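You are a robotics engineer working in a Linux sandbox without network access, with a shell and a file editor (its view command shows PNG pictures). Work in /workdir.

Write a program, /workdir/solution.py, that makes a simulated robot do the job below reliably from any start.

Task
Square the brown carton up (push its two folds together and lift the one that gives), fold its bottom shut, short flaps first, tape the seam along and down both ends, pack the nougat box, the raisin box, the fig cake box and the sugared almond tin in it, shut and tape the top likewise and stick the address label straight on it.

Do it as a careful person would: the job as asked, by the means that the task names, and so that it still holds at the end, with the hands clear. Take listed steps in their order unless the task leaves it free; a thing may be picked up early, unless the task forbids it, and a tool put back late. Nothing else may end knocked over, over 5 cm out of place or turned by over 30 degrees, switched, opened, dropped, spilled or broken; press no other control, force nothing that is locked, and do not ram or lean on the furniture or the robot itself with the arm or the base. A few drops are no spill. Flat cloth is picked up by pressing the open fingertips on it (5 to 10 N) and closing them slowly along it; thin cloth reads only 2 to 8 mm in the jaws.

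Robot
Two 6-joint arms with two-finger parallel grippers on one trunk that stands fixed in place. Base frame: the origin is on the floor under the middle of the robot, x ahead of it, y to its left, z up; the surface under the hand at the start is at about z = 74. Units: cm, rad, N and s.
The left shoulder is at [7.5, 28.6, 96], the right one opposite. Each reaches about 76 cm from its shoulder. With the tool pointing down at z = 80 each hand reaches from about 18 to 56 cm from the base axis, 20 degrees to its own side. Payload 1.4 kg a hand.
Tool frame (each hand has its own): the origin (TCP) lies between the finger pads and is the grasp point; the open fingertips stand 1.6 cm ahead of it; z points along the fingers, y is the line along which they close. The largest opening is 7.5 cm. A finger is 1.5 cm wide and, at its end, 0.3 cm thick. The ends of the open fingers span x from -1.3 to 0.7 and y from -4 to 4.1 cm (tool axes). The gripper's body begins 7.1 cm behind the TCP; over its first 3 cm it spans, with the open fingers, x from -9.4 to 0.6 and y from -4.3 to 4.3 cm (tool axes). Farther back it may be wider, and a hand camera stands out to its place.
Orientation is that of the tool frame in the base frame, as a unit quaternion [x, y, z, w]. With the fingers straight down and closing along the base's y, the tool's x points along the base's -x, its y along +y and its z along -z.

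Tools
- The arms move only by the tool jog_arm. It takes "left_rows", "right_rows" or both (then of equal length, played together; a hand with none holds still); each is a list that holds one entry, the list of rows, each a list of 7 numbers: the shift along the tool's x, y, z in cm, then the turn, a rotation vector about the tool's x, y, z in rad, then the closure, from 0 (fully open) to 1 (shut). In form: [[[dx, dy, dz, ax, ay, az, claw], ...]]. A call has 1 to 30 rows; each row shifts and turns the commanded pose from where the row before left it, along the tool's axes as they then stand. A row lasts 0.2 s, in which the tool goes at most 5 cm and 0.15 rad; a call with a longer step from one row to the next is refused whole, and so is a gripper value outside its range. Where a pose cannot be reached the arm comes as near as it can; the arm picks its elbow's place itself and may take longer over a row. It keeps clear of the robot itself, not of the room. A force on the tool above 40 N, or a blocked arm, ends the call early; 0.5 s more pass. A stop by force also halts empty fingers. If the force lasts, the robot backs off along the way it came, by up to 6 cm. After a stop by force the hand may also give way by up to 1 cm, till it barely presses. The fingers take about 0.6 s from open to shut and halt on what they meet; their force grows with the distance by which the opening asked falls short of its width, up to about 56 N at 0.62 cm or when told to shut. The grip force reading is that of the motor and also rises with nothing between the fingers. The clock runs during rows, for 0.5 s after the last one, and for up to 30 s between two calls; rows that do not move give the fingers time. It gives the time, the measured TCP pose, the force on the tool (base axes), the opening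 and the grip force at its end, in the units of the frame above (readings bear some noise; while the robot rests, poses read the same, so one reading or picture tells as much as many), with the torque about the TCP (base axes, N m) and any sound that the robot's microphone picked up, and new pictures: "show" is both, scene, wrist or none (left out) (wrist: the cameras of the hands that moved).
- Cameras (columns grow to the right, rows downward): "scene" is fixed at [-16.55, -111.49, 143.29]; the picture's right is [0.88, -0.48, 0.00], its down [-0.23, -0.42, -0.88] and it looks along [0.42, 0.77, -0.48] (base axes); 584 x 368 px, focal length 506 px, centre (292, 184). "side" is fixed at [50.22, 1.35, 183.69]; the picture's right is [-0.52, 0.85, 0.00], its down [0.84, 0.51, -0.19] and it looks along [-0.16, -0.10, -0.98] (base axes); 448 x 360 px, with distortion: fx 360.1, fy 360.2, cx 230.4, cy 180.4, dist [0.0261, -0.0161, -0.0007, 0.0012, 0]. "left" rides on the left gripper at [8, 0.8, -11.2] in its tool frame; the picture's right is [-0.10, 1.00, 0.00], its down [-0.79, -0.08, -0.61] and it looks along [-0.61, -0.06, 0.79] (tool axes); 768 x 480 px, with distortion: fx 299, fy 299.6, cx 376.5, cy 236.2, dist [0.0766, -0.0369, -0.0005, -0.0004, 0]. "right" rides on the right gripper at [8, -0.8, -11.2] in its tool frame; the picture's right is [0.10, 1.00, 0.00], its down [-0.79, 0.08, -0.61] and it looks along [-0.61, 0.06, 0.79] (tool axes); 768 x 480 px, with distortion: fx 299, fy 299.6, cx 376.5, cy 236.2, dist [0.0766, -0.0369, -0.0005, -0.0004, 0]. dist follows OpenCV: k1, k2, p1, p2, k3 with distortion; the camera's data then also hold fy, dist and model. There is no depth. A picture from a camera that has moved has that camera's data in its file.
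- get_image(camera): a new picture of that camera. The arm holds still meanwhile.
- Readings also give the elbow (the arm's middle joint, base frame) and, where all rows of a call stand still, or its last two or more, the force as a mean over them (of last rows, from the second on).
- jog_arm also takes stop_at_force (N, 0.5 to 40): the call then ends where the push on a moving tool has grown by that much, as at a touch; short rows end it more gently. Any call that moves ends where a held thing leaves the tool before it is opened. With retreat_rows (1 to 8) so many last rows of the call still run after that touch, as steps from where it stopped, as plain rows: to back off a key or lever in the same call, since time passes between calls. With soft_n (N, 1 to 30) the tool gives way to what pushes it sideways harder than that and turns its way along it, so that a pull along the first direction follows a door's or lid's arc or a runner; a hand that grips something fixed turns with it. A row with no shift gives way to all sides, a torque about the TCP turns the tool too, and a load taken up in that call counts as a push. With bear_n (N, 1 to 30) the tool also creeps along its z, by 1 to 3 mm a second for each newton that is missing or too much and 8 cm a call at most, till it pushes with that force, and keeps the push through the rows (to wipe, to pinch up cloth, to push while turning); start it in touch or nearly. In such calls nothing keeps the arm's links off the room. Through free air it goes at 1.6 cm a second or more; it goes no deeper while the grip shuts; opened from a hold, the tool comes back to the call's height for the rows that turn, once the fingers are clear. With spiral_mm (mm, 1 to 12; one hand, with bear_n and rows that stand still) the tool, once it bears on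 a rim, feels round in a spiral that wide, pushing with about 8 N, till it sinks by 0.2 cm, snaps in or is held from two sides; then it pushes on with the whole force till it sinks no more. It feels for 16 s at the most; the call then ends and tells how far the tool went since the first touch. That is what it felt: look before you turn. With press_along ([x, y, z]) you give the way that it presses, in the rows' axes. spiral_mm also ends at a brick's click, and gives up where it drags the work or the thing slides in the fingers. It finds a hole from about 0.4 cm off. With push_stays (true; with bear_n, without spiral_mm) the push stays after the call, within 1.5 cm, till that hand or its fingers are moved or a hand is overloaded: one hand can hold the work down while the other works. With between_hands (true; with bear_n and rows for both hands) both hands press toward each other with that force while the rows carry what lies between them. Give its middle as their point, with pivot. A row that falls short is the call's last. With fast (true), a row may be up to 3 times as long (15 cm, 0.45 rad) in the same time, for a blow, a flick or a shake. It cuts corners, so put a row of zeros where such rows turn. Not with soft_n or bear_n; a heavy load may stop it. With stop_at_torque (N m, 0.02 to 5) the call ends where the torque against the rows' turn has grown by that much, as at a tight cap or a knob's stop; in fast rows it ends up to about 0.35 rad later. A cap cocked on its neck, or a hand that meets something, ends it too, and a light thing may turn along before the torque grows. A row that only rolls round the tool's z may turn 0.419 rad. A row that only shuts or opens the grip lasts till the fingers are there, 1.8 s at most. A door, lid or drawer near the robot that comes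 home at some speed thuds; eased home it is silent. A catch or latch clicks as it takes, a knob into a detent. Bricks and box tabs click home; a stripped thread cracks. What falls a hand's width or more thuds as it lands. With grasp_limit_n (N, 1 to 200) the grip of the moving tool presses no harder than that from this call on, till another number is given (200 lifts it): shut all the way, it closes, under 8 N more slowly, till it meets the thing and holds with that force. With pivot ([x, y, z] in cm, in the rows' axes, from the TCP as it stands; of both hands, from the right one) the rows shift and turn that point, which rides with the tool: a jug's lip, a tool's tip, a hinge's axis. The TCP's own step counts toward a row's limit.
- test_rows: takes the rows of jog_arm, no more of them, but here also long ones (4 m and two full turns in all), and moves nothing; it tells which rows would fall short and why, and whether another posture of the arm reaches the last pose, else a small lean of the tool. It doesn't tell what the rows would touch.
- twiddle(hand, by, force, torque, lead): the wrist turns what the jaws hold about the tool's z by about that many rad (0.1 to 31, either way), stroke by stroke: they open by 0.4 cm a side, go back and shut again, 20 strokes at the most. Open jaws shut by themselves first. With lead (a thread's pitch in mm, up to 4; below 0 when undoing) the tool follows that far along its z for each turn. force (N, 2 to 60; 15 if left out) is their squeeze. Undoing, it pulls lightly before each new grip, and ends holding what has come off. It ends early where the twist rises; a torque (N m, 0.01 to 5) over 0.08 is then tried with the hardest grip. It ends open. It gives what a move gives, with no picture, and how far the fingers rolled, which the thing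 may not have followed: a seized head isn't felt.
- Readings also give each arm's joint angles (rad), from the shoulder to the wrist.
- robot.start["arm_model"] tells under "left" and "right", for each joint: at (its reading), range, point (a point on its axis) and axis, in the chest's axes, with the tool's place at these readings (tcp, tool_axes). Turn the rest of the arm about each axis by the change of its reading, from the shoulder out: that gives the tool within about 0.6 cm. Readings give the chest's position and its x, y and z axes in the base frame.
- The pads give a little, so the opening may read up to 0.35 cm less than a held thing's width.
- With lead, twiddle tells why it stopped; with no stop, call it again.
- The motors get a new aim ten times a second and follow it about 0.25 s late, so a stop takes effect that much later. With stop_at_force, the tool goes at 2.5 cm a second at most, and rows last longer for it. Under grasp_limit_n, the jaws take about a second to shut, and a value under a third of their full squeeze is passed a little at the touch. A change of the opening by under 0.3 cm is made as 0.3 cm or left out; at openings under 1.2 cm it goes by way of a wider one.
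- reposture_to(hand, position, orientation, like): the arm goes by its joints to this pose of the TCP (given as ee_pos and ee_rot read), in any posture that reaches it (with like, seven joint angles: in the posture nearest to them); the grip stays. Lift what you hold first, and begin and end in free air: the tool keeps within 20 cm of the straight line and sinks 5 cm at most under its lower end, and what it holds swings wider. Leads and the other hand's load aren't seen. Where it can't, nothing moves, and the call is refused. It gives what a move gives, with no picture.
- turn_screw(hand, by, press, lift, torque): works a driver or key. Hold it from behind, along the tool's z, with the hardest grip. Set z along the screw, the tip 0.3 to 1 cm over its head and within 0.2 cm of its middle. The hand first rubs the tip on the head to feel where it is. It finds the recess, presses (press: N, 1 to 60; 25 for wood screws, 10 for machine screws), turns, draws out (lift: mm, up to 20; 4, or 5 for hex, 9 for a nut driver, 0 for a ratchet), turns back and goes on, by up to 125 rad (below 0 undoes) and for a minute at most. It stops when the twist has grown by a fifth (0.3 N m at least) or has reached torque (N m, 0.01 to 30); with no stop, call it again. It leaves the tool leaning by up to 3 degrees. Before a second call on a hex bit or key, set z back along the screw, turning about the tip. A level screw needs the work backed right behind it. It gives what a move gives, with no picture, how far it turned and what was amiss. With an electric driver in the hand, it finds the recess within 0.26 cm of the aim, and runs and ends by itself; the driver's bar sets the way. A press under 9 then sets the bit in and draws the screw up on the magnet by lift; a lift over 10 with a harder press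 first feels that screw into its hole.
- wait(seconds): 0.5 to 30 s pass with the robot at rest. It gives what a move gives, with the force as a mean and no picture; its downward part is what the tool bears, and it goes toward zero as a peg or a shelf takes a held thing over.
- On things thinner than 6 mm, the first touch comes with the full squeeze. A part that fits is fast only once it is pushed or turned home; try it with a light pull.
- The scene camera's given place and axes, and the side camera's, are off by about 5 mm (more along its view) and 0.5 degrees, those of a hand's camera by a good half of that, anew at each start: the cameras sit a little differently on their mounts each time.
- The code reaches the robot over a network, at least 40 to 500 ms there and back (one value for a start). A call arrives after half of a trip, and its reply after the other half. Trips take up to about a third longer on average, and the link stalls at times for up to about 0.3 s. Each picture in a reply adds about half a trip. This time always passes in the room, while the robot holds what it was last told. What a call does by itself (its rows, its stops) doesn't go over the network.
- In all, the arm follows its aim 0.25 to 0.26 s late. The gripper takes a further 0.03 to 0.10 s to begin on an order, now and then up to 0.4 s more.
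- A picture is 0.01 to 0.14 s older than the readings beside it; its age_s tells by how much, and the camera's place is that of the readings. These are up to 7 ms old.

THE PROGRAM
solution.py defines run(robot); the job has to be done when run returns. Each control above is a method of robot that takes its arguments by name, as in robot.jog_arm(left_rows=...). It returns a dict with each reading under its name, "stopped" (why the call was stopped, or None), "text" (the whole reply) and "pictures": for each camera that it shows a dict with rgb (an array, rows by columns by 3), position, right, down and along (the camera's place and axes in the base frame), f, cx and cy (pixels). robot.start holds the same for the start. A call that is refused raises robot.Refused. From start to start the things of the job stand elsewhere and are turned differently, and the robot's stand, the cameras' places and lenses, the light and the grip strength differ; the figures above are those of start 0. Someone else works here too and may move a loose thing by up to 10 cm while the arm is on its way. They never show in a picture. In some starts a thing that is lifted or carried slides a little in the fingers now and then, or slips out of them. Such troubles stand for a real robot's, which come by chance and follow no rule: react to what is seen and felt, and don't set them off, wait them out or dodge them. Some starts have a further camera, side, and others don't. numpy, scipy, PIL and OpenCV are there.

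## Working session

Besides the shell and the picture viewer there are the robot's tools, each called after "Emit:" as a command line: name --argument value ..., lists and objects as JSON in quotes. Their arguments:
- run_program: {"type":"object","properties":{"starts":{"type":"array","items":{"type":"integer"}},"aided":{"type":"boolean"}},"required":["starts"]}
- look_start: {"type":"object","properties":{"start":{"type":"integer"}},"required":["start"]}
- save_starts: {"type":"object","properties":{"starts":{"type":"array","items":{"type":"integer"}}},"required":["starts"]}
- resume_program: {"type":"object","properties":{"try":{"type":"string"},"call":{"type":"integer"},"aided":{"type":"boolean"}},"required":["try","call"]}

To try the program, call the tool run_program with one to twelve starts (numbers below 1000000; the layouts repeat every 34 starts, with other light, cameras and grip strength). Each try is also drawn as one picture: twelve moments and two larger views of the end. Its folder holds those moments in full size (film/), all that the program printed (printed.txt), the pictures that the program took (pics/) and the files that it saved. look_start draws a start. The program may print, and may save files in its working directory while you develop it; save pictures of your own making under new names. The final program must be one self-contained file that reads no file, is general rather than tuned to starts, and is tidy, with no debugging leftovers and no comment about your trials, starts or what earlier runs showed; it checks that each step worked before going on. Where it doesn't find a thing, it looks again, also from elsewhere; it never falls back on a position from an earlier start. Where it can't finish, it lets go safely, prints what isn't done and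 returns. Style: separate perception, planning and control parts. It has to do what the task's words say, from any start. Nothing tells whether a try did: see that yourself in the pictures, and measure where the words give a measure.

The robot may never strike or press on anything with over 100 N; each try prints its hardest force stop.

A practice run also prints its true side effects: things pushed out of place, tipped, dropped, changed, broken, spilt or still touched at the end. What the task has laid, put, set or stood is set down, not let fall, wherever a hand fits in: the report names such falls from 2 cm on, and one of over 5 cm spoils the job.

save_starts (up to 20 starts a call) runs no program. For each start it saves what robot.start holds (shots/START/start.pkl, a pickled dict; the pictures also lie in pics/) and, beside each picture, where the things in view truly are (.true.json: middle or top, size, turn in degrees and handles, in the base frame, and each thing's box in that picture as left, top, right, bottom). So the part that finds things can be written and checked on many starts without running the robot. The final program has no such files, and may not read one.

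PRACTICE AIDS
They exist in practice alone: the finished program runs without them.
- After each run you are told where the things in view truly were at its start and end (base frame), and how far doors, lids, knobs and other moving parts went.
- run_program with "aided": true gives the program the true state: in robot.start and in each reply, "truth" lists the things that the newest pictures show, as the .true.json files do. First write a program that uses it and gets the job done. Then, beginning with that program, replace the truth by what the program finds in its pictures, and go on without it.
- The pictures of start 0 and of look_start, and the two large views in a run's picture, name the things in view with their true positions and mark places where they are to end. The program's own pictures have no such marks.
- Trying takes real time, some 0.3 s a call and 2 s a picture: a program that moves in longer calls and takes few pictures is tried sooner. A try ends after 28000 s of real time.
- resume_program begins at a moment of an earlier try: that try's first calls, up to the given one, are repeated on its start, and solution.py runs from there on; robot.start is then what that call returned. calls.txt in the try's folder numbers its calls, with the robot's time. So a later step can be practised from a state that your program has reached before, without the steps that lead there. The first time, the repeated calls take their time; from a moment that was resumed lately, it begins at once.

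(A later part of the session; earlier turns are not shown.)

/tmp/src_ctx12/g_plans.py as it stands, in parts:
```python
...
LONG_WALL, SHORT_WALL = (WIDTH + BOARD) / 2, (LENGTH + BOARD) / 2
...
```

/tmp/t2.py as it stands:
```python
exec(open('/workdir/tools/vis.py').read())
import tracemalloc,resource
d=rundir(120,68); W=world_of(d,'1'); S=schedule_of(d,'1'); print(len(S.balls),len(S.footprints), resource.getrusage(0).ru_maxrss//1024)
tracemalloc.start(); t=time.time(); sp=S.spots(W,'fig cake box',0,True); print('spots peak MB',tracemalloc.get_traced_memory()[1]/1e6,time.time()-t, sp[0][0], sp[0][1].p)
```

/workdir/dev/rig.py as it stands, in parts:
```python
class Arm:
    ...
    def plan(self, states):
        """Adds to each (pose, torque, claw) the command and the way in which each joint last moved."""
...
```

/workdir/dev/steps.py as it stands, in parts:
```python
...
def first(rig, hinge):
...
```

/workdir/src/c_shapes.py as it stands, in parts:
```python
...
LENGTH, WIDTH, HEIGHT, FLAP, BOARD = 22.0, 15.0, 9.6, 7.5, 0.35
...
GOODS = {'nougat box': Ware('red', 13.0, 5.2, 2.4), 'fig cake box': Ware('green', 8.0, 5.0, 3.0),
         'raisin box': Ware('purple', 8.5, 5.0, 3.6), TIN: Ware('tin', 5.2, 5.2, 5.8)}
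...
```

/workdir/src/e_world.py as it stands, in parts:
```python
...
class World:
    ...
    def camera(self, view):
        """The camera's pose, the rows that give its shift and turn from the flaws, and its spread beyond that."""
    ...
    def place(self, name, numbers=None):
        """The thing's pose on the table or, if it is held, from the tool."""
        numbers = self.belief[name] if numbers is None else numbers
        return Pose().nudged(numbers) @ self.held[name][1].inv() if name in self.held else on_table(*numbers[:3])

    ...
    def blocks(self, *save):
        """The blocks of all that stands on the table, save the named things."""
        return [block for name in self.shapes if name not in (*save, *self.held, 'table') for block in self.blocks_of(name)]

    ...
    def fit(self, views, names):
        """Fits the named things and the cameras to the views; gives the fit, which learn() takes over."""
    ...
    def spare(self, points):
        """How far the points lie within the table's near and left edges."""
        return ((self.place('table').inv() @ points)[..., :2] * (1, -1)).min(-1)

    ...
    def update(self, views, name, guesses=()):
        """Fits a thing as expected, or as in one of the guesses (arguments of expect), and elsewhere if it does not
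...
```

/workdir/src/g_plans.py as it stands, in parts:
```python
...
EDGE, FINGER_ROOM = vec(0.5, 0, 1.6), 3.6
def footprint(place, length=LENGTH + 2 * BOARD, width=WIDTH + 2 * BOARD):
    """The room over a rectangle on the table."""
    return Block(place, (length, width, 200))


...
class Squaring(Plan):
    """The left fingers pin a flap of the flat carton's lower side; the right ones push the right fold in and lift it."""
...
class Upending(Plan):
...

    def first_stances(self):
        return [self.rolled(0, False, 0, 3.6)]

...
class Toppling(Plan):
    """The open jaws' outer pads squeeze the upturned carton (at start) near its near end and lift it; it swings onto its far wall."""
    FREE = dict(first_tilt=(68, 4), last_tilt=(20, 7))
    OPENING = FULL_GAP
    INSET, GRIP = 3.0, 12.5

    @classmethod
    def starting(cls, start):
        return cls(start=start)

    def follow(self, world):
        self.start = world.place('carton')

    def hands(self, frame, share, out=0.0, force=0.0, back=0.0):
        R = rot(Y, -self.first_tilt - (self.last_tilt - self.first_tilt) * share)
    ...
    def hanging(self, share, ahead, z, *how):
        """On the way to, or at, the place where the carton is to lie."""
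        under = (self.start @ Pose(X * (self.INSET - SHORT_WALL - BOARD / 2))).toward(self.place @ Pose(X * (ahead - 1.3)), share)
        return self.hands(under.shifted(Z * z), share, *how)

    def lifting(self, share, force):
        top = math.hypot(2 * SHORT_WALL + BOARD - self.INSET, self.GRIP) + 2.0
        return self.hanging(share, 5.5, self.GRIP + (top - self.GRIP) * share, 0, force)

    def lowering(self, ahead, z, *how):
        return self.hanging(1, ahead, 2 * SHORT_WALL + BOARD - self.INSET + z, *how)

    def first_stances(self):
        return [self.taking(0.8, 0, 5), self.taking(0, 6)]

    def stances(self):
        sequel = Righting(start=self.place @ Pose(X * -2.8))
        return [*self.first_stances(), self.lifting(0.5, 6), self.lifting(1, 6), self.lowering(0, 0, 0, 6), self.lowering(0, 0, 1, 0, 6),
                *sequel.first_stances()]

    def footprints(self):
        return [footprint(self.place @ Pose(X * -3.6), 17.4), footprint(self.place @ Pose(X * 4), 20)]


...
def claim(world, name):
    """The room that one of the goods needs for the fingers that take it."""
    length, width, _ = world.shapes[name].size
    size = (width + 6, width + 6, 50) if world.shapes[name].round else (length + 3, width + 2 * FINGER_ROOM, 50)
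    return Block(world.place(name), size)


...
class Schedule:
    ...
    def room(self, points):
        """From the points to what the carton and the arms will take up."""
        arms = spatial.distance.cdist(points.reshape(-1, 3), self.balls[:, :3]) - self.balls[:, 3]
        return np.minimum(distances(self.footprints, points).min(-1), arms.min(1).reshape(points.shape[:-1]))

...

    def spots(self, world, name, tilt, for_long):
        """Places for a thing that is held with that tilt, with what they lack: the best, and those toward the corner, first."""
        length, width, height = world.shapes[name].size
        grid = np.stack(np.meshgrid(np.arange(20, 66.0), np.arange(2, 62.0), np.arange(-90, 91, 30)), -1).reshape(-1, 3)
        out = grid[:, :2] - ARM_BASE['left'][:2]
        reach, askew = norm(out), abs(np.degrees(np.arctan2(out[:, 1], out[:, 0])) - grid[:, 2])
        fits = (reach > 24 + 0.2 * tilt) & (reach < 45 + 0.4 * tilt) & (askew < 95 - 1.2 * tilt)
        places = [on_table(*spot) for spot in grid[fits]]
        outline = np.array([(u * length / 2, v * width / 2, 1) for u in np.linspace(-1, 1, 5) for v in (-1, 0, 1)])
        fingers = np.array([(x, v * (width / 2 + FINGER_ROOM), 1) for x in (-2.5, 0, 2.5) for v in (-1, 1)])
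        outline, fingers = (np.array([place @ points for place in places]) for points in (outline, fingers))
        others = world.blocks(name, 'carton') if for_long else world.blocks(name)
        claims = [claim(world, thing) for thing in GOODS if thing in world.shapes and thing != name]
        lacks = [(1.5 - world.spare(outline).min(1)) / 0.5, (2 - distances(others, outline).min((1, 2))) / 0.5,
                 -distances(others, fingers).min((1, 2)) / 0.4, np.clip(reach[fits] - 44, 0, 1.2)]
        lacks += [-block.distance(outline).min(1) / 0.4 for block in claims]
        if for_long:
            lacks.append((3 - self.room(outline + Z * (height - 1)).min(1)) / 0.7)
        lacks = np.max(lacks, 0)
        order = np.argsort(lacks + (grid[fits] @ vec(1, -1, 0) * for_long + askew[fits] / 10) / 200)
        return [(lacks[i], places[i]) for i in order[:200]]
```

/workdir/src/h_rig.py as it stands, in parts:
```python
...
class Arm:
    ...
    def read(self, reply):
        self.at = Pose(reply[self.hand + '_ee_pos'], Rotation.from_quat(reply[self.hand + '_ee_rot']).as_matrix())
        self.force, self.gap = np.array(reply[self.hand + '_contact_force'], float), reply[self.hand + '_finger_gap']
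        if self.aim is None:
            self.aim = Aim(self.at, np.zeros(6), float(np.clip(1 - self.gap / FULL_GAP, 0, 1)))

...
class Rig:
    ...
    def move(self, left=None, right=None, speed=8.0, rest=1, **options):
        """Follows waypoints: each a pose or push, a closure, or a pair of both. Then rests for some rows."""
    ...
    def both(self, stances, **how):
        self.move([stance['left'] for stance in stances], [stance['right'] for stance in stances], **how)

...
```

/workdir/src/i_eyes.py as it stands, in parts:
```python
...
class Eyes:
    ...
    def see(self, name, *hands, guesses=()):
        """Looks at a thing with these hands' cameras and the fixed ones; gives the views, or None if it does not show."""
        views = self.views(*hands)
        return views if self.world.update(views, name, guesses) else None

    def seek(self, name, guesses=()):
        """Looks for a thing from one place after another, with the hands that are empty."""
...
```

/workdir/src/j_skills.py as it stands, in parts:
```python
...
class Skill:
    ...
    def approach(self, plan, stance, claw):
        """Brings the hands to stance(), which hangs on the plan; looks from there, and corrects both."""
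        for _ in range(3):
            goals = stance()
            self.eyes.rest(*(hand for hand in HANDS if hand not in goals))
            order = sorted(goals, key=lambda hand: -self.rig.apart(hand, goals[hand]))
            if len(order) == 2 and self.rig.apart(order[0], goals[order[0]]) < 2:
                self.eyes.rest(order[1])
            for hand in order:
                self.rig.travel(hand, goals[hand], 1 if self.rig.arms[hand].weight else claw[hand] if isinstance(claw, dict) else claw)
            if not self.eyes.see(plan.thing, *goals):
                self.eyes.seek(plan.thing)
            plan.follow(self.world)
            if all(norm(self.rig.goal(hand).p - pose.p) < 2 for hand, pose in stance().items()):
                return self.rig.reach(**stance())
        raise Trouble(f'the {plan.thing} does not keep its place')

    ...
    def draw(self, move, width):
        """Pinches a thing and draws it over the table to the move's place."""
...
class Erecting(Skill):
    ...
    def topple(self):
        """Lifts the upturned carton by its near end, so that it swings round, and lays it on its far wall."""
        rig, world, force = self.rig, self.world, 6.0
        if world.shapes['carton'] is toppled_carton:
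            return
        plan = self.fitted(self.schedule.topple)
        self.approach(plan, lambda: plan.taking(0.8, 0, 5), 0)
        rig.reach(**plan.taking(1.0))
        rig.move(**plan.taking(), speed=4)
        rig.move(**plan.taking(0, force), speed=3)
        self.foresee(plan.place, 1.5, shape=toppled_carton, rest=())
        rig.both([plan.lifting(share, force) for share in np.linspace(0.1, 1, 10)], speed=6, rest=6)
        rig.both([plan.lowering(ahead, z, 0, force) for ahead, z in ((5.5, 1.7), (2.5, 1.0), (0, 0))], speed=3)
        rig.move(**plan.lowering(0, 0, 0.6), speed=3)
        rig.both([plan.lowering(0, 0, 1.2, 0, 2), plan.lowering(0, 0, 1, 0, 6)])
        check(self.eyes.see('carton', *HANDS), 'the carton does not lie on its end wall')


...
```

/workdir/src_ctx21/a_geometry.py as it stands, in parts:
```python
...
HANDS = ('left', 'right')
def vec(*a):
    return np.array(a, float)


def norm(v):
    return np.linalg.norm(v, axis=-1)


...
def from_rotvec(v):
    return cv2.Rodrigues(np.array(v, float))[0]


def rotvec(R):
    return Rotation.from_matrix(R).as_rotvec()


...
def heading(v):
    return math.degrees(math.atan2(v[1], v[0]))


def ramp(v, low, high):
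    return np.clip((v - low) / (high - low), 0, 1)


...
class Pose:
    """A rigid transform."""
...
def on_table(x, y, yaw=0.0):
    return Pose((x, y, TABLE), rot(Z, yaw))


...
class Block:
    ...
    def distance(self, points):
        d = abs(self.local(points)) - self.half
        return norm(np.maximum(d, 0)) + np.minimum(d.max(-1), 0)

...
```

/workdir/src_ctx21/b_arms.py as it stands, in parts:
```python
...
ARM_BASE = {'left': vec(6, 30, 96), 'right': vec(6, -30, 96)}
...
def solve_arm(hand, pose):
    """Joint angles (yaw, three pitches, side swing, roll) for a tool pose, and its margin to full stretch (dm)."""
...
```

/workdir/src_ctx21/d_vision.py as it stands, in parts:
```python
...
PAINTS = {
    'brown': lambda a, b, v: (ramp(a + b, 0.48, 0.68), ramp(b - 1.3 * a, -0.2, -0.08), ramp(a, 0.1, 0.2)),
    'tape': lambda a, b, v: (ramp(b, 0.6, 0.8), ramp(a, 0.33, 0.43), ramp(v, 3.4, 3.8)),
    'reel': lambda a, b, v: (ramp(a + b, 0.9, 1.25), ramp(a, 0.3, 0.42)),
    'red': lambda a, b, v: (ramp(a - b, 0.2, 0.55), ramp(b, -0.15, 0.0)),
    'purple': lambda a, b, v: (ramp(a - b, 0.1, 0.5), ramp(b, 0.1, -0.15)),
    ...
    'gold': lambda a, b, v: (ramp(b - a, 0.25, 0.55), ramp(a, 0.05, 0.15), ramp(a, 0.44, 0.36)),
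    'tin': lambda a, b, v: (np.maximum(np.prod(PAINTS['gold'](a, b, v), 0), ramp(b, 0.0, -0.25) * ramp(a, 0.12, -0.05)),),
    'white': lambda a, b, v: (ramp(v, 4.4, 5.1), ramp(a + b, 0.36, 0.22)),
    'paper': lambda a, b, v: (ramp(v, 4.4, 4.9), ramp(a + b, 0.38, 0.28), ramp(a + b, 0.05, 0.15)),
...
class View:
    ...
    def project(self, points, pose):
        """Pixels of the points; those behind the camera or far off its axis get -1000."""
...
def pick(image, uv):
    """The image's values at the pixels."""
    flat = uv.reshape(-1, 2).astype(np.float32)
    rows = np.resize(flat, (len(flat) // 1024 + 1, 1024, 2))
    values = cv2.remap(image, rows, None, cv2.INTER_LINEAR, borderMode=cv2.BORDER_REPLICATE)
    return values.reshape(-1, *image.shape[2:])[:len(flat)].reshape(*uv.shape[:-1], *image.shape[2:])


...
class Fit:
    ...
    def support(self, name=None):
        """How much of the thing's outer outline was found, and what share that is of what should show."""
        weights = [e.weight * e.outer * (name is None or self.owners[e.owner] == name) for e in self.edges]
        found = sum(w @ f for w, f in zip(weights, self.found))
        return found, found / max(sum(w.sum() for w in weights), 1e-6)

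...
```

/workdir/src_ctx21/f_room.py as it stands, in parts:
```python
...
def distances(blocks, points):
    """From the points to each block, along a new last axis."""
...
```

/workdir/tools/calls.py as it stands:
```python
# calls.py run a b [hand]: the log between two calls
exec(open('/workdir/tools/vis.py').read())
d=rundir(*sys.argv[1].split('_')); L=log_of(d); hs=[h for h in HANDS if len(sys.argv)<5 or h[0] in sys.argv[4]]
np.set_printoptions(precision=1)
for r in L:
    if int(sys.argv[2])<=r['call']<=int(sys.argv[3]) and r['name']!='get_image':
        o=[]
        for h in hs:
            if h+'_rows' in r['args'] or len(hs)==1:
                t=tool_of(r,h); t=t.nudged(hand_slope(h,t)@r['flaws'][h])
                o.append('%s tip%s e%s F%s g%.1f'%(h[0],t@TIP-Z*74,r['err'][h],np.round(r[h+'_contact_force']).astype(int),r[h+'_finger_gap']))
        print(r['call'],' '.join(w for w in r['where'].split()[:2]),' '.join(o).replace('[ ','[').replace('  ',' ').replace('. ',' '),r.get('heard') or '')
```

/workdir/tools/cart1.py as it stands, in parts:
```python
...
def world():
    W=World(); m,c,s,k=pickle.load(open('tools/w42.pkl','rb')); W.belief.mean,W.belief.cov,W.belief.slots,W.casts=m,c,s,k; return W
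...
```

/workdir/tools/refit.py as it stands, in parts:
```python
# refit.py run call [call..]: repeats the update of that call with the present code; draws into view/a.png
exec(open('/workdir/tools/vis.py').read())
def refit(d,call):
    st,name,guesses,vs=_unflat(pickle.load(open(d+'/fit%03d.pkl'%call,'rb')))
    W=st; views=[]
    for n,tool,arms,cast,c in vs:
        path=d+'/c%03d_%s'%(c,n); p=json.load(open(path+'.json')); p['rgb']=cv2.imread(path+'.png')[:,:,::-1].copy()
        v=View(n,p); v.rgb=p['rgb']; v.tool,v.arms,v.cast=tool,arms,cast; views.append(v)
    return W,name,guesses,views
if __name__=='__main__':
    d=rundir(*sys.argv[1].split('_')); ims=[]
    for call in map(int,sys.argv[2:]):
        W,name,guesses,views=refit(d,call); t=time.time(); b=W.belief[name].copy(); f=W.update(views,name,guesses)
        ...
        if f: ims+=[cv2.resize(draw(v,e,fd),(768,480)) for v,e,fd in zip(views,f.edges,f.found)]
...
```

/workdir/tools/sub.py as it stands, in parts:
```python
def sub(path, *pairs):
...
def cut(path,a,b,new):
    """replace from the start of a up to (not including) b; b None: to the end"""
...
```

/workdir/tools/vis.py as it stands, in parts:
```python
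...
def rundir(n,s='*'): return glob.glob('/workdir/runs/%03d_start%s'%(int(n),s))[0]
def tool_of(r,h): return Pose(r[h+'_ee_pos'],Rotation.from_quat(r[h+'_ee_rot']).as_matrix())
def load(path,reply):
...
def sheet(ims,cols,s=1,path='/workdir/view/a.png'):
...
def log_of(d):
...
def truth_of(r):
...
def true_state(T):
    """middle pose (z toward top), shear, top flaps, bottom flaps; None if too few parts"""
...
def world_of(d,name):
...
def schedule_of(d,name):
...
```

```bash
cd /workdir && python3 tools/calls.py 120_61 503 516 lr | cut -c1-190; cat > /tmp/t3.py <<'EOF'
__name__='x'
exec(open('/workdir/tools/refit.py').read())
d=rundir(120,61); L=log_of(d); W=world_of(d,'12'); S=schedule_of(d,'12')
print('poster',W.belief['poster'],'feeder',W.belief['feeder'],'topple',S.topple.place.p,S.topple.place.yaw,S.topple.lack)
for r in L:
    if 502<=r['call']<=517:
        st=true_state(truth_of(r))
        if st: print(r['call'],r['where'].split()[0],st[0].p,'z-axis %.0f/%.0f'%(heading(st[0].R[:,2]),math.degrees(math.asin(st[0].R[2,2]))),r.get('heard'))
ims=[cv2.resize(cv2.imread(glob.glob(d+'/c%03d_*.png'%c)[0]),(600,375)) for c in (516,518)]
d=rundir(120,45)
for call in (631,651):
    W,name,guesses,views=refit(d,call); f=W.fit(views,[name]); print(call,f.support(name),f.numbers[name])
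    im=draw(views[0],f.edges[0],f.found[0]); ims.append(cv2.resize(im,(600,375)))
sheet(ims,2)
EOF
python3 /tmp/t3.py
```

```text
503 approach:2255 topple:2405 l tip[36.7 -3.4 14.6] e[0.1 -0  0.2] F[0 0 -1] g7.5 r tip[37.2 -21.8 15 ] e[0.1 0.1 -0.2] F[0 0 1] g7.5 
504 approach:2255 topple:2405 l tip[36.7 -3.3 14.4] e[0.1 -0.1 0.4] F[0 1 -1] g7.5 r tip[37.3 -21.7 15 ] e[-0.1 -0 -0.2] F[-1 0 1] g7.5 
505 approach:2255 topple:2405 l tip[36.8 -3.4 14.5] e[0 -0  0.3] F[-1 1 -1] g7.5 r tip[37.4 -21.7 14.9] e[-0.2 0 -0.1] F[-1 0 0] g7.5 
506 topple:2406 insist:2194 l tip[40.2 -6.4 13.4] e[0.2 -0 -0 ] F[-1 1 1] g7.5 r tip[40.5 -18.4 13 ] e[0.2 -0.1 0.4] F[-1 0 1] g7.5 
507 topple:2406 insist:2194 l tip[40.5 -6.6 13.7] e[-0.2 0.1 -0.3] F[-1 1 0] g7.5 r tip[40.7 -18.4 13.1] e[-0 -0.1 0.3] F[-1 0 -1] g7.5 
508 topple:2406 insist:2194 l tip[40.4 -6.6 13.6] e[-0.1 0.1 -0.2] F[-2 0 0] g7.5 r tip[40.8 -18.5 13.3] e[-0.1 0.1 0.1] F[0 1 0] g7.5 
509 topple:2407 insist:2194 l tip[40.6 -7.6 13.6] e[-0.2 0.1 -0.2] F[0 1 0] g7.5 r tip[40.8 -17.5 13.4] e[-0.1 0 -0 ] F[0 0 0] g7.5 
510 topple:2408 insist:2194 l tip[40.4 -7.9 13.8] e[0  0.4 -0.4] F[0 6 0] g7.5 r tip[40.6 -17.2 13.5] e[0 -0.2 -0.1] F[1 -5 0] g7.5 
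511 topple:2410 insist:2194 l tip[50.6 -7.4 23.4] e[0.3 0.3 0.3] F[-2 7 -1] g7.5 r tip[50.3 -16.7 23.5] e[0.4 -0.3 0.2] F[-3 -5 -2] g7.5 
512 topple:2410 insist:2194 l tip[54.5 -7.2 27 ] e[0.3 0.3 0.4] F[0 5 0] g7.5 r tip[54.2 -16.5 27.3] e[0.3 -0.4 0.1] F[-3 -5 0] g7.5 
513 topple:2411 insist:2194 l tip[50.6 -7.2 24.7] e[-1.1 0.3 -2.9] F[3 4 4] g7.5 r tip[50 -16.5 23.3] e[-1 -0.3 -1.5] F[2 -5 2] g7.5 
514 topple:2412 insist:2194 l tip[49.6 -6.2 23.2] e[-0.2 0.1 -1.4] F[0 0 0] g7.5 r tip[49 -17.3 22.6] e[0 -0 -0.8] F[0 1 1] g7.5 
515 topple:2413 insist:2194 l tip[47.3 -1.7 25.7] e[-0.1 0.1 -0.1] F[2 -1 0] g7.5 r tip[46.5 -21.7 25.5] e[0 0.1 0.1] F[0 1 -2] g7.5 
poster [ 69.42 -26.8  -10.15] feeder [63.29  3.89 14.49] topple [ 51.73 -11.82  74.  ] -2.094593877580346 0.301312134845629
502 views:2133 [ 50.8  -11.62  86.38] z-axis 165/-90 None
503 approach:2255 [ 50.8  -11.62  86.38] z-axis 165/-90 None
504 approach:2255 [ 50.8  -11.62  86.38] z-axis 165/-90 None
505 approach:2255 [ 50.8  -11.62  86.38] z-axis 165/-90 None
506 topple:2406 [ 50.8  -11.62  86.38] z-axis 165/-90 None
507 topple:2406 [ 50.8  -11.62  86.38] z-axis 165/-90 None
508 topple:2406 [ 50.8  -11.62  86.38] z-axis 165/-90 None
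509 topple:2407 [ 50.8  -11.62  86.38] z-axis 165/-90 None
510 topple:2408 [ 50.82 -11.7   86.38] z-axis 176/-90 None
511 topple:2410 [ 58.16 -11.69  90.44] z-axis 179/-53 None
512 topple:2410 [ 57.94 -11.64  91.13] z-axis 177/-21 None
513 topple:2411 [ 55.25 -11.45  89.25] z-axis 178/-28 None
514 topple:2412 [ 69.35 -12.04  85.34] z-axis 169/43 None
515 topple:2413 [ 69.35 -12.04  85.34] z-axis 169/43 None
516 views:2133 [ 69.32 -12.05  85.33] z-axis 168/43 None
517 views:2133 [ 69.32 -12.05  85.33] z-axis 168/43 None
631 (np.float64(9.480042868541073), np.float64(0.39391959726878784)) [43.06 43.24 30.  ]
651 (np.float64(8.4542898514856), np.float64(0.3617064275310223)) [43.02 43.27 28.41]
```

View /workdir/view/a.png

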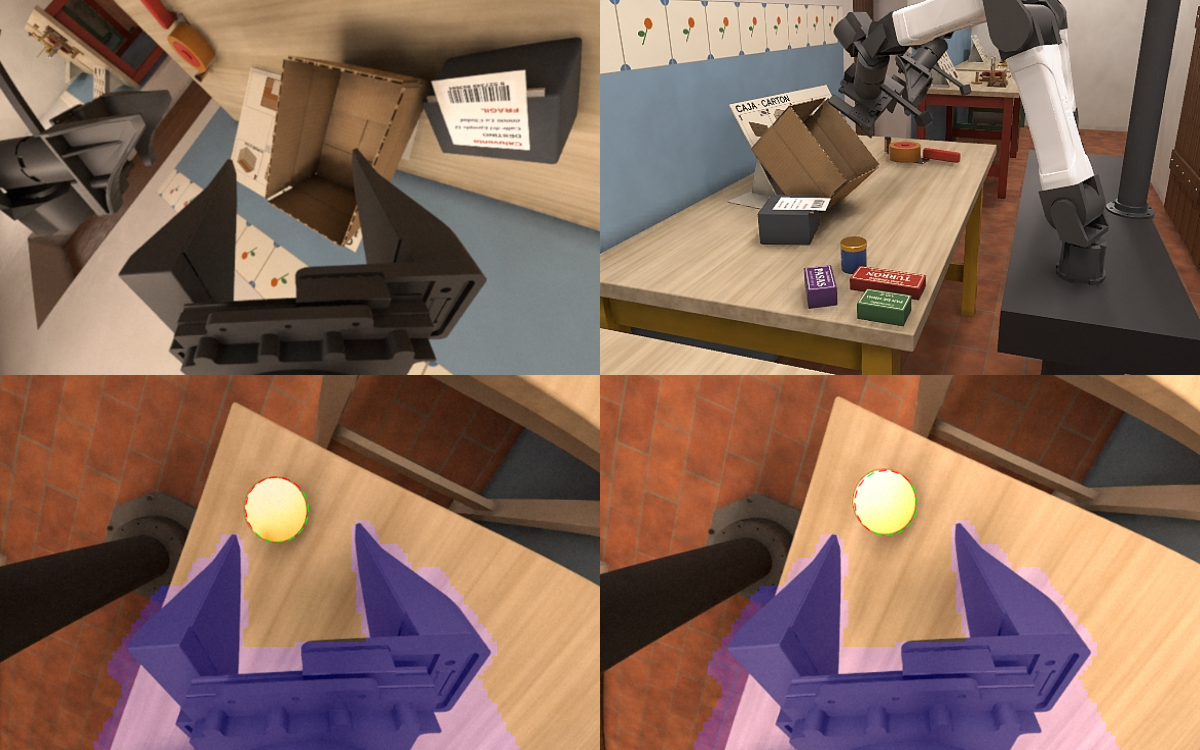

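```bash
cd /workdir && cat > /tmp/t4.py <<'EOF'
exec(open('/workdir/tools/vis.py').read())
for run in ['120_%d'%s for s in (60,67,48,92,61,40,69,37,45)]+['119_%d'%s for s in (88,78,50,36,53)]:
    d=rundir(*run.split('_')); L=log_of(d); o=run+' '; n=0
    for r in L:
        if r['where'].startswith('topple') and r['name']=='jog_arm':
            st=true_state(truth_of(r)); n+=1
            if st and r['left_contact_force'][1]>2.5 or st and n>5 and 0:
                o+=' | %.0f/%.1f e%.1f'%(math.degrees(math.asin(st[0].R[2,2]))*(1 if st[0].R[0,2]<0 else 1),st[0].p[2]-74,min(r['err'][h][2] for h in HANDS))
    S=schedule_of(d,'12'); print(o,' grip',[round(r['left_gripper_force']) for r in L if 'left_gripper_force' in r and r['args'].get('grasp_limit_n')==200][:1])
EOF
python3 /tmp/t4.py
```

```text
120_60  | -90/12.4 e-0.1 | -57/16.4 e0.2 | -22/17.0 e0.1 | -28/15.3 e-1.6  grip [0]
120_67  | -90/12.4 e-0.4 | -53/16.4 e-0.1 | -12/16.8 e0.1 | -5/11.7 e-0.8  grip [0]
120_48  | -90/12.4 e-0.2 | -54/16.5 e0.0 | -3/16.4 e-0.0 | -3/11.6 e-0.7  grip [0]
120_92  | -90/12.4 e-0.3 | -55/16.5 e0.3 | -6/16.6 e0.2 | -4/11.7 e-0.6  grip [0]
120_61  | -90/12.4 e-0.4 | -53/16.4 e0.2 | -21/17.1 e0.1 | -28/15.2 e-2.9  grip [0]
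120_40  | -90/12.4 e-0.1 | -54/16.5 e0.2 | -7/16.4 e0.2 | -4/11.7 e-0.9  grip [0]
120_69  | -90/12.4 e-0.4 | -57/16.4 e0.1 | -2/16.3 e0.3 | -4/11.7 e-0.8  grip [0]
120_37  | -90/12.4 e-0.2 | -58/16.5 e0.3 | -9/16.3 e-0.0 | -5/11.7 e-1.0  grip [0]
120_45  | -90/12.4 e-0.1 | -54/16.4 e0.3 | -9/16.6 e0.2 | -5/11.7 e-0.6  grip [0]
119_88  | -90/12.4 e-0.2 | -59/16.2 e0.2 | -12/16.6 e0.3 | -5/11.7 e-0.8  grip [0]
119_78  | -90/12.4 e-0.2 | -4/16.7 e-0.1 | -3/11.6 e-0.6  grip [0]
119_50  | -90/12.4 e-0.4 | -10/16.4 e0.0 | -4/11.7 e-0.9  grip [0]
119_36  | -90/12.4 e-0.3 | -20/16.6 e0.4 | -27/15.1 e-3.3  grip [0]
119_53  | -90/12.4 e-0.3 | -7/16.4 e0.1 | -5/11.7 e-0.8  grip [0]
```

```bash
cd /workdir && cat > /tmp/t5.py <<'EOF'
__name__='x'
exec(open('/workdir/tools/refit.py').read())
np.set_printoptions(precision=1)
for run in ['120_%d'%s for s in (53,37,48,60,67,92,61,40,69,45)]:
    d=rundir(*run.split('_')); L=log_of(d); o=run+' '; acc=np.zeros(3); n=0
    for i,r in enumerate(L):
        if r['where'].startswith('press') and r['name']=='jog_arm':
            rows=np.array(r['args']['left_rows'][0]); P=Pose()
            for w in rows: P=P@Pose(w[:3],Rotation.from_rotvec(w[3:6]).as_matrix())
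            n+=1
            if n<=8: o+=' %s%.1f/%.2f F%.0f z%.2f'%('|' if n%2 else '',norm(P.p),norm(rotvec(P.R)),r['left_contact_force'][2],(tool_of(r,'left')@Squaring.RIM_TIP)[2]-74)+(' X' if r['stopped'] else '')
    print(o)
d=rundir(120,45)
for call in (631,651,612):
    W,name,guesses,views=refit(d,call); v=views[0]; f=W.fit(views,[name]); pose=W.camera(v)[0]; c=vec(*f.numbers[name][:2],79.8)
    np.set_printoptions(precision=2); print(v.cast,[ (pick(v.tint,v.project(c+np.array([[dx,dy,0]]),pose))[0]-v.cast) for dx,dy in ((1.5,0),(-1.5,0),(0,1.5),(0,-1.5))])
EOF
python3 /tmp/t5.py; grep -n "def strain" -A16 src/b_arms.py; grep -n "STIFF" src/b_arms.py | head -2
```

```text
120_53  |6.7/0.17 F10 z-0.99 3.2/0.09 F-0 z-0.34 X |7.0/0.18 F11 z-0.97 3.2/0.09 F-0 z-0.33 X |7.0/0.18 F9 z-0.97 3.2/0.09 F10 z-1.06 |6.7/0.18 F6 z-0.19 3.7/0.07 F13 z-0.35
120_37  |5.6/0.16 F8 z-0.70 4.1/0.12 F7 z-0.88 |5.1/0.15 F6 z-0.66 4.3/0.13 F22 z-0.89 |5.6/0.16 F4 z-0.62 4.5/0.12 F5 z-0.88 |5.6/0.16 F10 z-0.07 3.4/0.12 F0 z0.79 X
120_48  |6.4/0.17 F9 z0.48 4.1/0.11 F7 z0.30 |6.1/0.17 F10 z1.18 2.3/0.09 F12 z1.02 |6.3/0.17 F7 z0.49 4.0/0.11 F7 z0.36 |6.1/0.17 F9 z0.73 1.8/0.08 F6 z0.67
120_60  |5.6/0.16 F11 z0.25 4.1/0.13 F18 z-0.00 |4.9/0.15 F9 z0.55 3.0/0.12 F10 z0.36
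120_67  |5.6/0.16 F11 z0.88 4.0/0.12 F10 z0.68 |5.1/0.15 F9 z1.15 3.2/0.12 F12 z0.96
120_92  |6.4/0.17 F10 z-0.01 3.5/0.11 F5 z-0.12 |5.9/0.17 F9 z0.25 2.1/0.09 F9 z0.13
120_61  |6.6/0.17 F7 z1.20 3.7/0.10 F9 z1.01 |6.5/0.18 F9 z1.47 2.0/0.07 F10 z1.44
120_40  |5.8/0.17 F8 z1.64 4.1/0.13 F8 z1.40 |5.2/0.16 F9 z1.94 3.0/0.12 F10 z1.70
120_69  |5.9/0.17 F10 z0.19 4.1/0.13 F14 z-0.03 |5.4/0.16 F8 z0.43 2.8/0.11 F8 z0.29
120_45  |6.0/0.17 F7 z0.22 4.1/0.12 F14 z0.02 |5.6/0.17 F8 z0.50 2.4/0.10 F11 z0.41
[ 0.11  0.1  -0.  ] [array([0.  , 0.5 , 5.28]), array([-0.06,  0.12,  5.45]), array([-0.06,  0.13,  5.45]), array([0.01, 0.5 , 5.28])]
[0.11 0.09 0.07] [array([-0.11,  0.55,  5.26]), array([-0.11,  0.  ,  5.45]), array([-0.11,  0.07,  5.43]), array([-0.11,  0.41,  5.31])]
[ 0.11  0.1  -0.  ] [array([-0.04,  0.04,  4.77]), array([0.02, 0.15, 4.69]), array([-0.01,  0.07,  4.75]), array([0.01, 0.1 , 4.68])]
10:JOINT_STIFFNESS = vec(80, 80, 80, 10, 10, 10) * 100
```

```bash
cd /workdir && grep -n "def strain" -A12 src/*.py | cut -d- -f3-; cat > /tmp/t6.py <<'EOF'
exec(open('/workdir/tools/vis.py').read())
np.set_printoptions(precision=2)
for run in ['120_%d'%s for s in (53,37,48,61,92,60)]+['119_36','119_53']:
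    d=rundir(*run.split('_')); L=log_of(d); C={h:tool_of(pickle.load(open('/workdir/shots/%d/start.pkl'%int(run[4:]),'rb')) if 0 else L[0],h) for h in HANDS}; first=True; out=[]; mx={}
    for i,r in enumerate(L):
        if r['name']!='jog_arm': continue
        for h in HANDS:
            if h+'_rows' not in r['args']: continue
            rows=r['args'][h+'_rows'][0]; n=int(r['stopped'].split('row ')[1].split()[0]) if r['stopped'] and 'row ' in r['stopped'] else len(rows)
            for w in rows[:n]: C[h]=C[h]@Pose(w[:3],Rotation.from_rotvec(w[3:6]).as_matrix())
            at=tool_of(r,h) if not r['stopped'] else tool_of(L[i-1],h)
            dq=solve_arm(h,C[h])[0]-solve_arm(h,at)[0]; w=r['where'].split()[0].split(':')[0]
            if w=='press' and h=='left' and (r['stopped'] or norm(C[h].p-at.p)>7.5): out.append('%.1f%s%s'%(norm(C[h].p-at.p),dq[[1,2,3,4]],'X' if r['stopped'] else ''))
            elif not r['stopped']: mx[w]=max(mx.get(w,0),norm(C[h].p-at.p))
        if r['stopped'] or r['where'].split()[0].split(':')[0] in ('survey','rest'):
            for h in HANDS if r['stopped'] else [h for h in HANDS if h+'_rows' in r['args']]: C[h]=tool_of(r,h)
    print(run,*out[:4],'|',' '.join('%s %.1f'%kv for kv in mx.items() if kv[1]>7))
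EOF
python3 /tmp/t6.py | sed 's/  */ /g'
```

```text
src/f_room.py:26:def strain(hand, pose):
    """How far the soft joints must be led past the pose for its push, short of where the arm would count as blocked."""
    if not isinstance(pose, Push):
        return np.zeros(6)
    axes, origins, _ = joint_axes(hand, solve_arm(hand, pose)[0])
    levers = np.cross(axes, pose @ pose.own - origins)
    lead = levers @ pose.force / JOINT_STIFFNESS
    return lead * min(1.0, 9.8 / max(norm(lead @ levers), 1e-6))


def arms_apart(left, right):
    """The room that the robot's own guard sees between its arms, for pairs of postures."""
    own = np.array([(-0.4, 0, -1, 1.0), (-3.6, 0, -5.6, 2.6), (-3.5, 0, -10.5, 4.6)])
120_53 8.7[ 0.08 0.02 0.13 -0.01]X 8.1[ 0.07 0.04 0.11 -0. ]X 7.9[ 0.07 0.02 0.11 -0.02] 8.7[ 0.09 0.02 0.11 -0.02] | slide 7.2
120_37 7.9[ 0.04 0.04 0.18 -0.01] 8.2[ 0.09 0.01 0.15 -0.01] 7.9[ 0.04 0.04 0.18 -0.01] 8.9[ 0.04 0.04 0.21 -0.02]X | survey 29.3 slide 8.7 tape 7.6 lay_near_leg 8.1
120_48 8.3[0.06 0. 0.19 0. ] 8.2[ 0.06 -0.01 0.2 0. ] 8.4[0.07 0.01 0.17 0. ] 8.0[ 0.06 -0. 0.2 0.01] | survey 20.1 raise_wall 7.5 tape 7.4 lay_near_leg 7.3
120_61 8.7[ 0.07 0.02 0.16 -0.01] 8.4[0.06 0.01 0.16 0. ] | survey 9.6 raise_wall 8.3 tape 7.7 lay_near_leg 8.0
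120_92 8.3[ 0.06 0.03 0.16 -0.01] 8.2[ 0.06 0.02 0.17 -0.01] | survey 21.3 raise_wall 8.2 tape 8.2 lay_near_leg 8.3
120_60 7.6[ 0.07 -0. 0.19 -0.02] 7.8[ 0.04 0.02 0.2 -0.01] | survey 31.1 tape 7.6 lay_near_leg 7.8
119_36 8.7[0.08 0.01 0.14 0. ] 10.2[ 0.12 -0.04 0.18 -0.01]X 7.6[0.07 0.02 0.11 0.01] 8.6[ 0.08 0.02 0.12 -0. ] | survey 12.1 approach 10.5 take 11.3 set_down 11.2 lower 11.3 slide 8.7 back_off 10.5 seek 10.3 raise_wall 8.0 rest 9.8 fold 10.5 take_long 10.6 tape 7.2 roll 13.4 lay_near_leg 8.2
119_53 8.7[ 0.09 0. 0.14 -0.01] 10.0[ 0.1 0. 0.16 -0. ] | approach 9.0 slide 7.0 raise_wall 8.9 tape 8.7 roll 11.2 back_off 9.2
```

```bash
cd /workdir && cat > /tmp/t7.py <<'EOF'
__name__='x'
exec(open('/workdir/tools/refit.py').read())
out={}
for d in sorted(glob.glob('/workdir/runs/120_start*')):
    for l in open(d+'/trace.txt'):
        if ' see sugared' in l and 'TRUE' in l:
            call=int(l.split()[0][1:])
            if d.endswith('45') and call>660: continue
            W,name,g,views=refit(d,call); f=W.update(views,name,g); T=np.array(l.split('TRUE [')[1].split(']')[0].split(),float)
            out[d[-2:]+':%d'%call]='%.2f/%.1f'%(f.support(name)[1],norm(W.belief[name][:2]-T[:2])) if f else 'NONE'
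print(*['%s %s'%kv for kv in out.items()],sep='  ')
EOF
python3 /tmp/t7.py; cat > /tmp/e4.py <<'EOF'
exec(open('/workdir/tools/sub.py').read())
sub('src/f_room.py',("min(1.0, 9.8 /","min(1.0, 8.6 /"))
sub('src/d_vision.py',("""    'tin': lambda a, b, v: (np.maximum(np.prod(PAINTS['gold'](a, b, v), 0), ramp(b, 0.0, -0.25) * ramp(a, 0.12, -0.05)),),
""","""    'glare': lambda a, b, v: (ramp(b - a, 0.04, 0.14), ramp(a, 0.12, 0.04), ramp(v, 5.15, 5.25)),
    'blue': lambda a, b, v: (ramp(b, 0.0, -0.25), ramp(a, 0.12, -0.05)),
    'tin': lambda a, b, v: (np.max([np.prod(PAINTS[part](a, b, v), 0) for part in ('gold', 'glare', 'blue')], 0),),
"""))
sub('src/j_skills.py',
("""        for _ in range(3):
            goals = stance()
""","""        confirmed = False
        for _ in range(3):
            goals, believed = stance(), self.world.place(plan.thing)
"""),
("""            if not self.eyes.see(plan.thing, *goals):
                self.eyes.seek(plan.thing)
""","""            if not self.eyes.see(plan.thing, *goals) and not confirmed:
                self.eyes.seek(plan.thing)
                confirmed = norm(self.world.place(plan.thing).p - believed.p) < 1.5
"""),
("""        rig.both([plan.lowering(ahead, z, 0, force) for ahead, z in ((5.5, 1.7), (2.5, 1.0), (0, 0))], speed=3)
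        rig.move(**plan.lowering(0, 0, 0.6), speed=3)
        rig.both([plan.lowering(0, 0, 1.2, 0, 2), plan.lowering(0, 0, 1, 0, 6)])
""","""        rig.both([plan.lowering(share, 0, force) for share in np.linspace(0, 1, 6)], speed=3)
        rig.move(**plan.lowering(1, 0.6), speed=3)
        rig.both([plan.lowering(1, 1.2, 0, 2), plan.lowering(1, 1, 0, 6)])
"""))
cut('src/g_plans.py','''    def lifting(self, share, force):''','''    def first_stances(self):
        return [self.taking''','''    def lifting(self, share, force):
        return self.hanging(share, 2 - self.GRIP, self.GRIP + (self.RADIUS + 2 - self.GRIP) * share, 0, force)

    def lowering(self, share, *how):
        """On an arc about the far flap's end, which touches the table first and stays there."""
        ahead = (2 - self.GRIP) * (1 - share)
        return self.hanging(1, ahead, math.sqrt(self.RADIUS ** 2 - (ahead + self.GRIP) ** 2) + 0.3, *how)

''')
sub('src/g_plans.py',
("    INSET, GRIP = 3.0, 12.5\n","    INSET, GRIP = 3.0, 12.5\n    RADIUS = math.hypot(2 * SHORT_WALL + BOARD - INSET, GRIP)\n"),
("self.lowering(0, 0, 0, 6), self.lowering(0, 0, 1, 0, 6),","self.lowering(1, 0, 6), self.lowering(1, 1, 0, 6),"),
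("[footprint(self.place @ Pose(X * -3.6), 17.4), footprint(self.place @ Pose(X * 4), 20)]","[footprint(self.place @ Pose(X * -2), 22)]"))
cut('src/g_plans.py','''    def spots(self''',None,'''    def spots(self, world, name, tilt, for_long):
        """Places for a thing that is held with that tilt, with what they lack: the best, and those toward the corner, first."""
        grid = np.stack(np.meshgrid(np.arange(20, 66.0), np.arange(2, 62.0), np.arange(-90, 91, 30)), -1).reshape(-1, 3)
        out = grid[:, :2] - ARM_BASE['left'][:2]
        reach, askew = norm(out), abs(np.degrees(np.arctan2(out[:, 1], out[:, 0])) - grid[:, 2])
        fits = (reach > 24 + 0.2 * tilt) & (reach < 45 + 0.4 * tilt) & (askew < 95 - 1.2 * tilt)
        places = [on_table(*spot) for spot in grid[fits]]
        lacks = np.concatenate([self.cramped(world, name, places[i:i + 200], for_long) for i in range(0, len(places), 200)])
        lacks = np.maximum(lacks, np.clip(reach[fits] - 44, 0, 1.2))
        order = np.argsort(lacks + (grid[fits] @ vec(1, -1, 0) * for_long + askew[fits] / 10) / 200)
        return [(lacks[i], places[i]) for i in order[:200]]

    def cramped(self, world, name, places, for_long):
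        """What the thing, and the fingers at it, lack in room at each of the places."""
        length, width, height = world.shapes[name].size
        outline = np.array([(u * length / 2, v * width / 2, 1) for u in np.linspace(-1, 1, 5) for v in (-1, 0, 1)])
        fingers = np.array([(x, v * (width / 2 + FINGER_ROOM), 1) for x in (-2.5, 0, 2.5) for v in (-1, 1)])
        outline, fingers = (np.array([place @ points for place in places]) for points in (outline, fingers))
        others = world.blocks(name, 'carton') if for_long else world.blocks(name)
        lacks = [(1.5 - world.spare(outline).min(1)) / 0.5, (2 - distances(others, outline).min((1, 2))) / 0.5,
                 -distances(others, fingers).min((1, 2)) / 0.4]
        lacks += [-claim(world, thing).distance(outline).min(1) / 0.4 for thing in GOODS if thing in world.shapes and thing != name]
        if for_long:
            lacks.append((3 - self.room(outline + Z * (height - 1)).min(1)) / 0.7)
        return np.max(lacks, 0)
''')
EOF
python3 /tmp/e4.py && python3 /tmp/t7.py && python3 /tmp/t2.py
```

```text
37:48 0.71/0.8  37:728 0.70/0.6  39:47 0.55/0.6  40:43 0.60/0.3  40:619 0.66/0.3  45:612 0.83/1.2  45:631 NONE  45:637 0.49/1.1  45:641 NONE  45:647 0.50/0.5  45:651 NONE  45:657 0.50/0.6  48:86 0.70/0.5  48:721 0.64/0.2  53:83 0.60/0.5  60:26 0.50/0.2  60:575 0.44/0.4  61:87 0.78/1.1  67:26 0.55/0.4  67:655 0.76/0.5  67:685 0.48/0.4  67:689 0.57/0.3  69:620 0.61/0.2  92:64 0.72/0.6  92:629 0.72/0.4
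37:48 0.71/0.8  37:728 0.70/0.6  39:47 0.57/0.6  40:43 0.64/0.3  40:619 0.74/0.3  45:612 0.83/1.2  45:631 0.77/0.2  45:637 0.49/1.1  45:641 NONE  45:647 0.49/0.5  45:651 0.75/0.2  45:657 0.50/0.6  48:86 0.70/0.5  48:721 0.81/0.2  53:83 0.60/0.5  60:26 0.50/0.2  60:575 0.70/0.4  61:87 0.77/1.1  67:26 0.54/0.4  67:655 0.76/0.5  67:685 0.56/0.2  67:689 0.89/0.2  69:620 0.78/0.3  92:64 0.72/0.6  92:629 0.77/0.6
467 44 98
spots peak MB 30.786591 1.5188519954681396 0.0 [28. 41. 74.]
```

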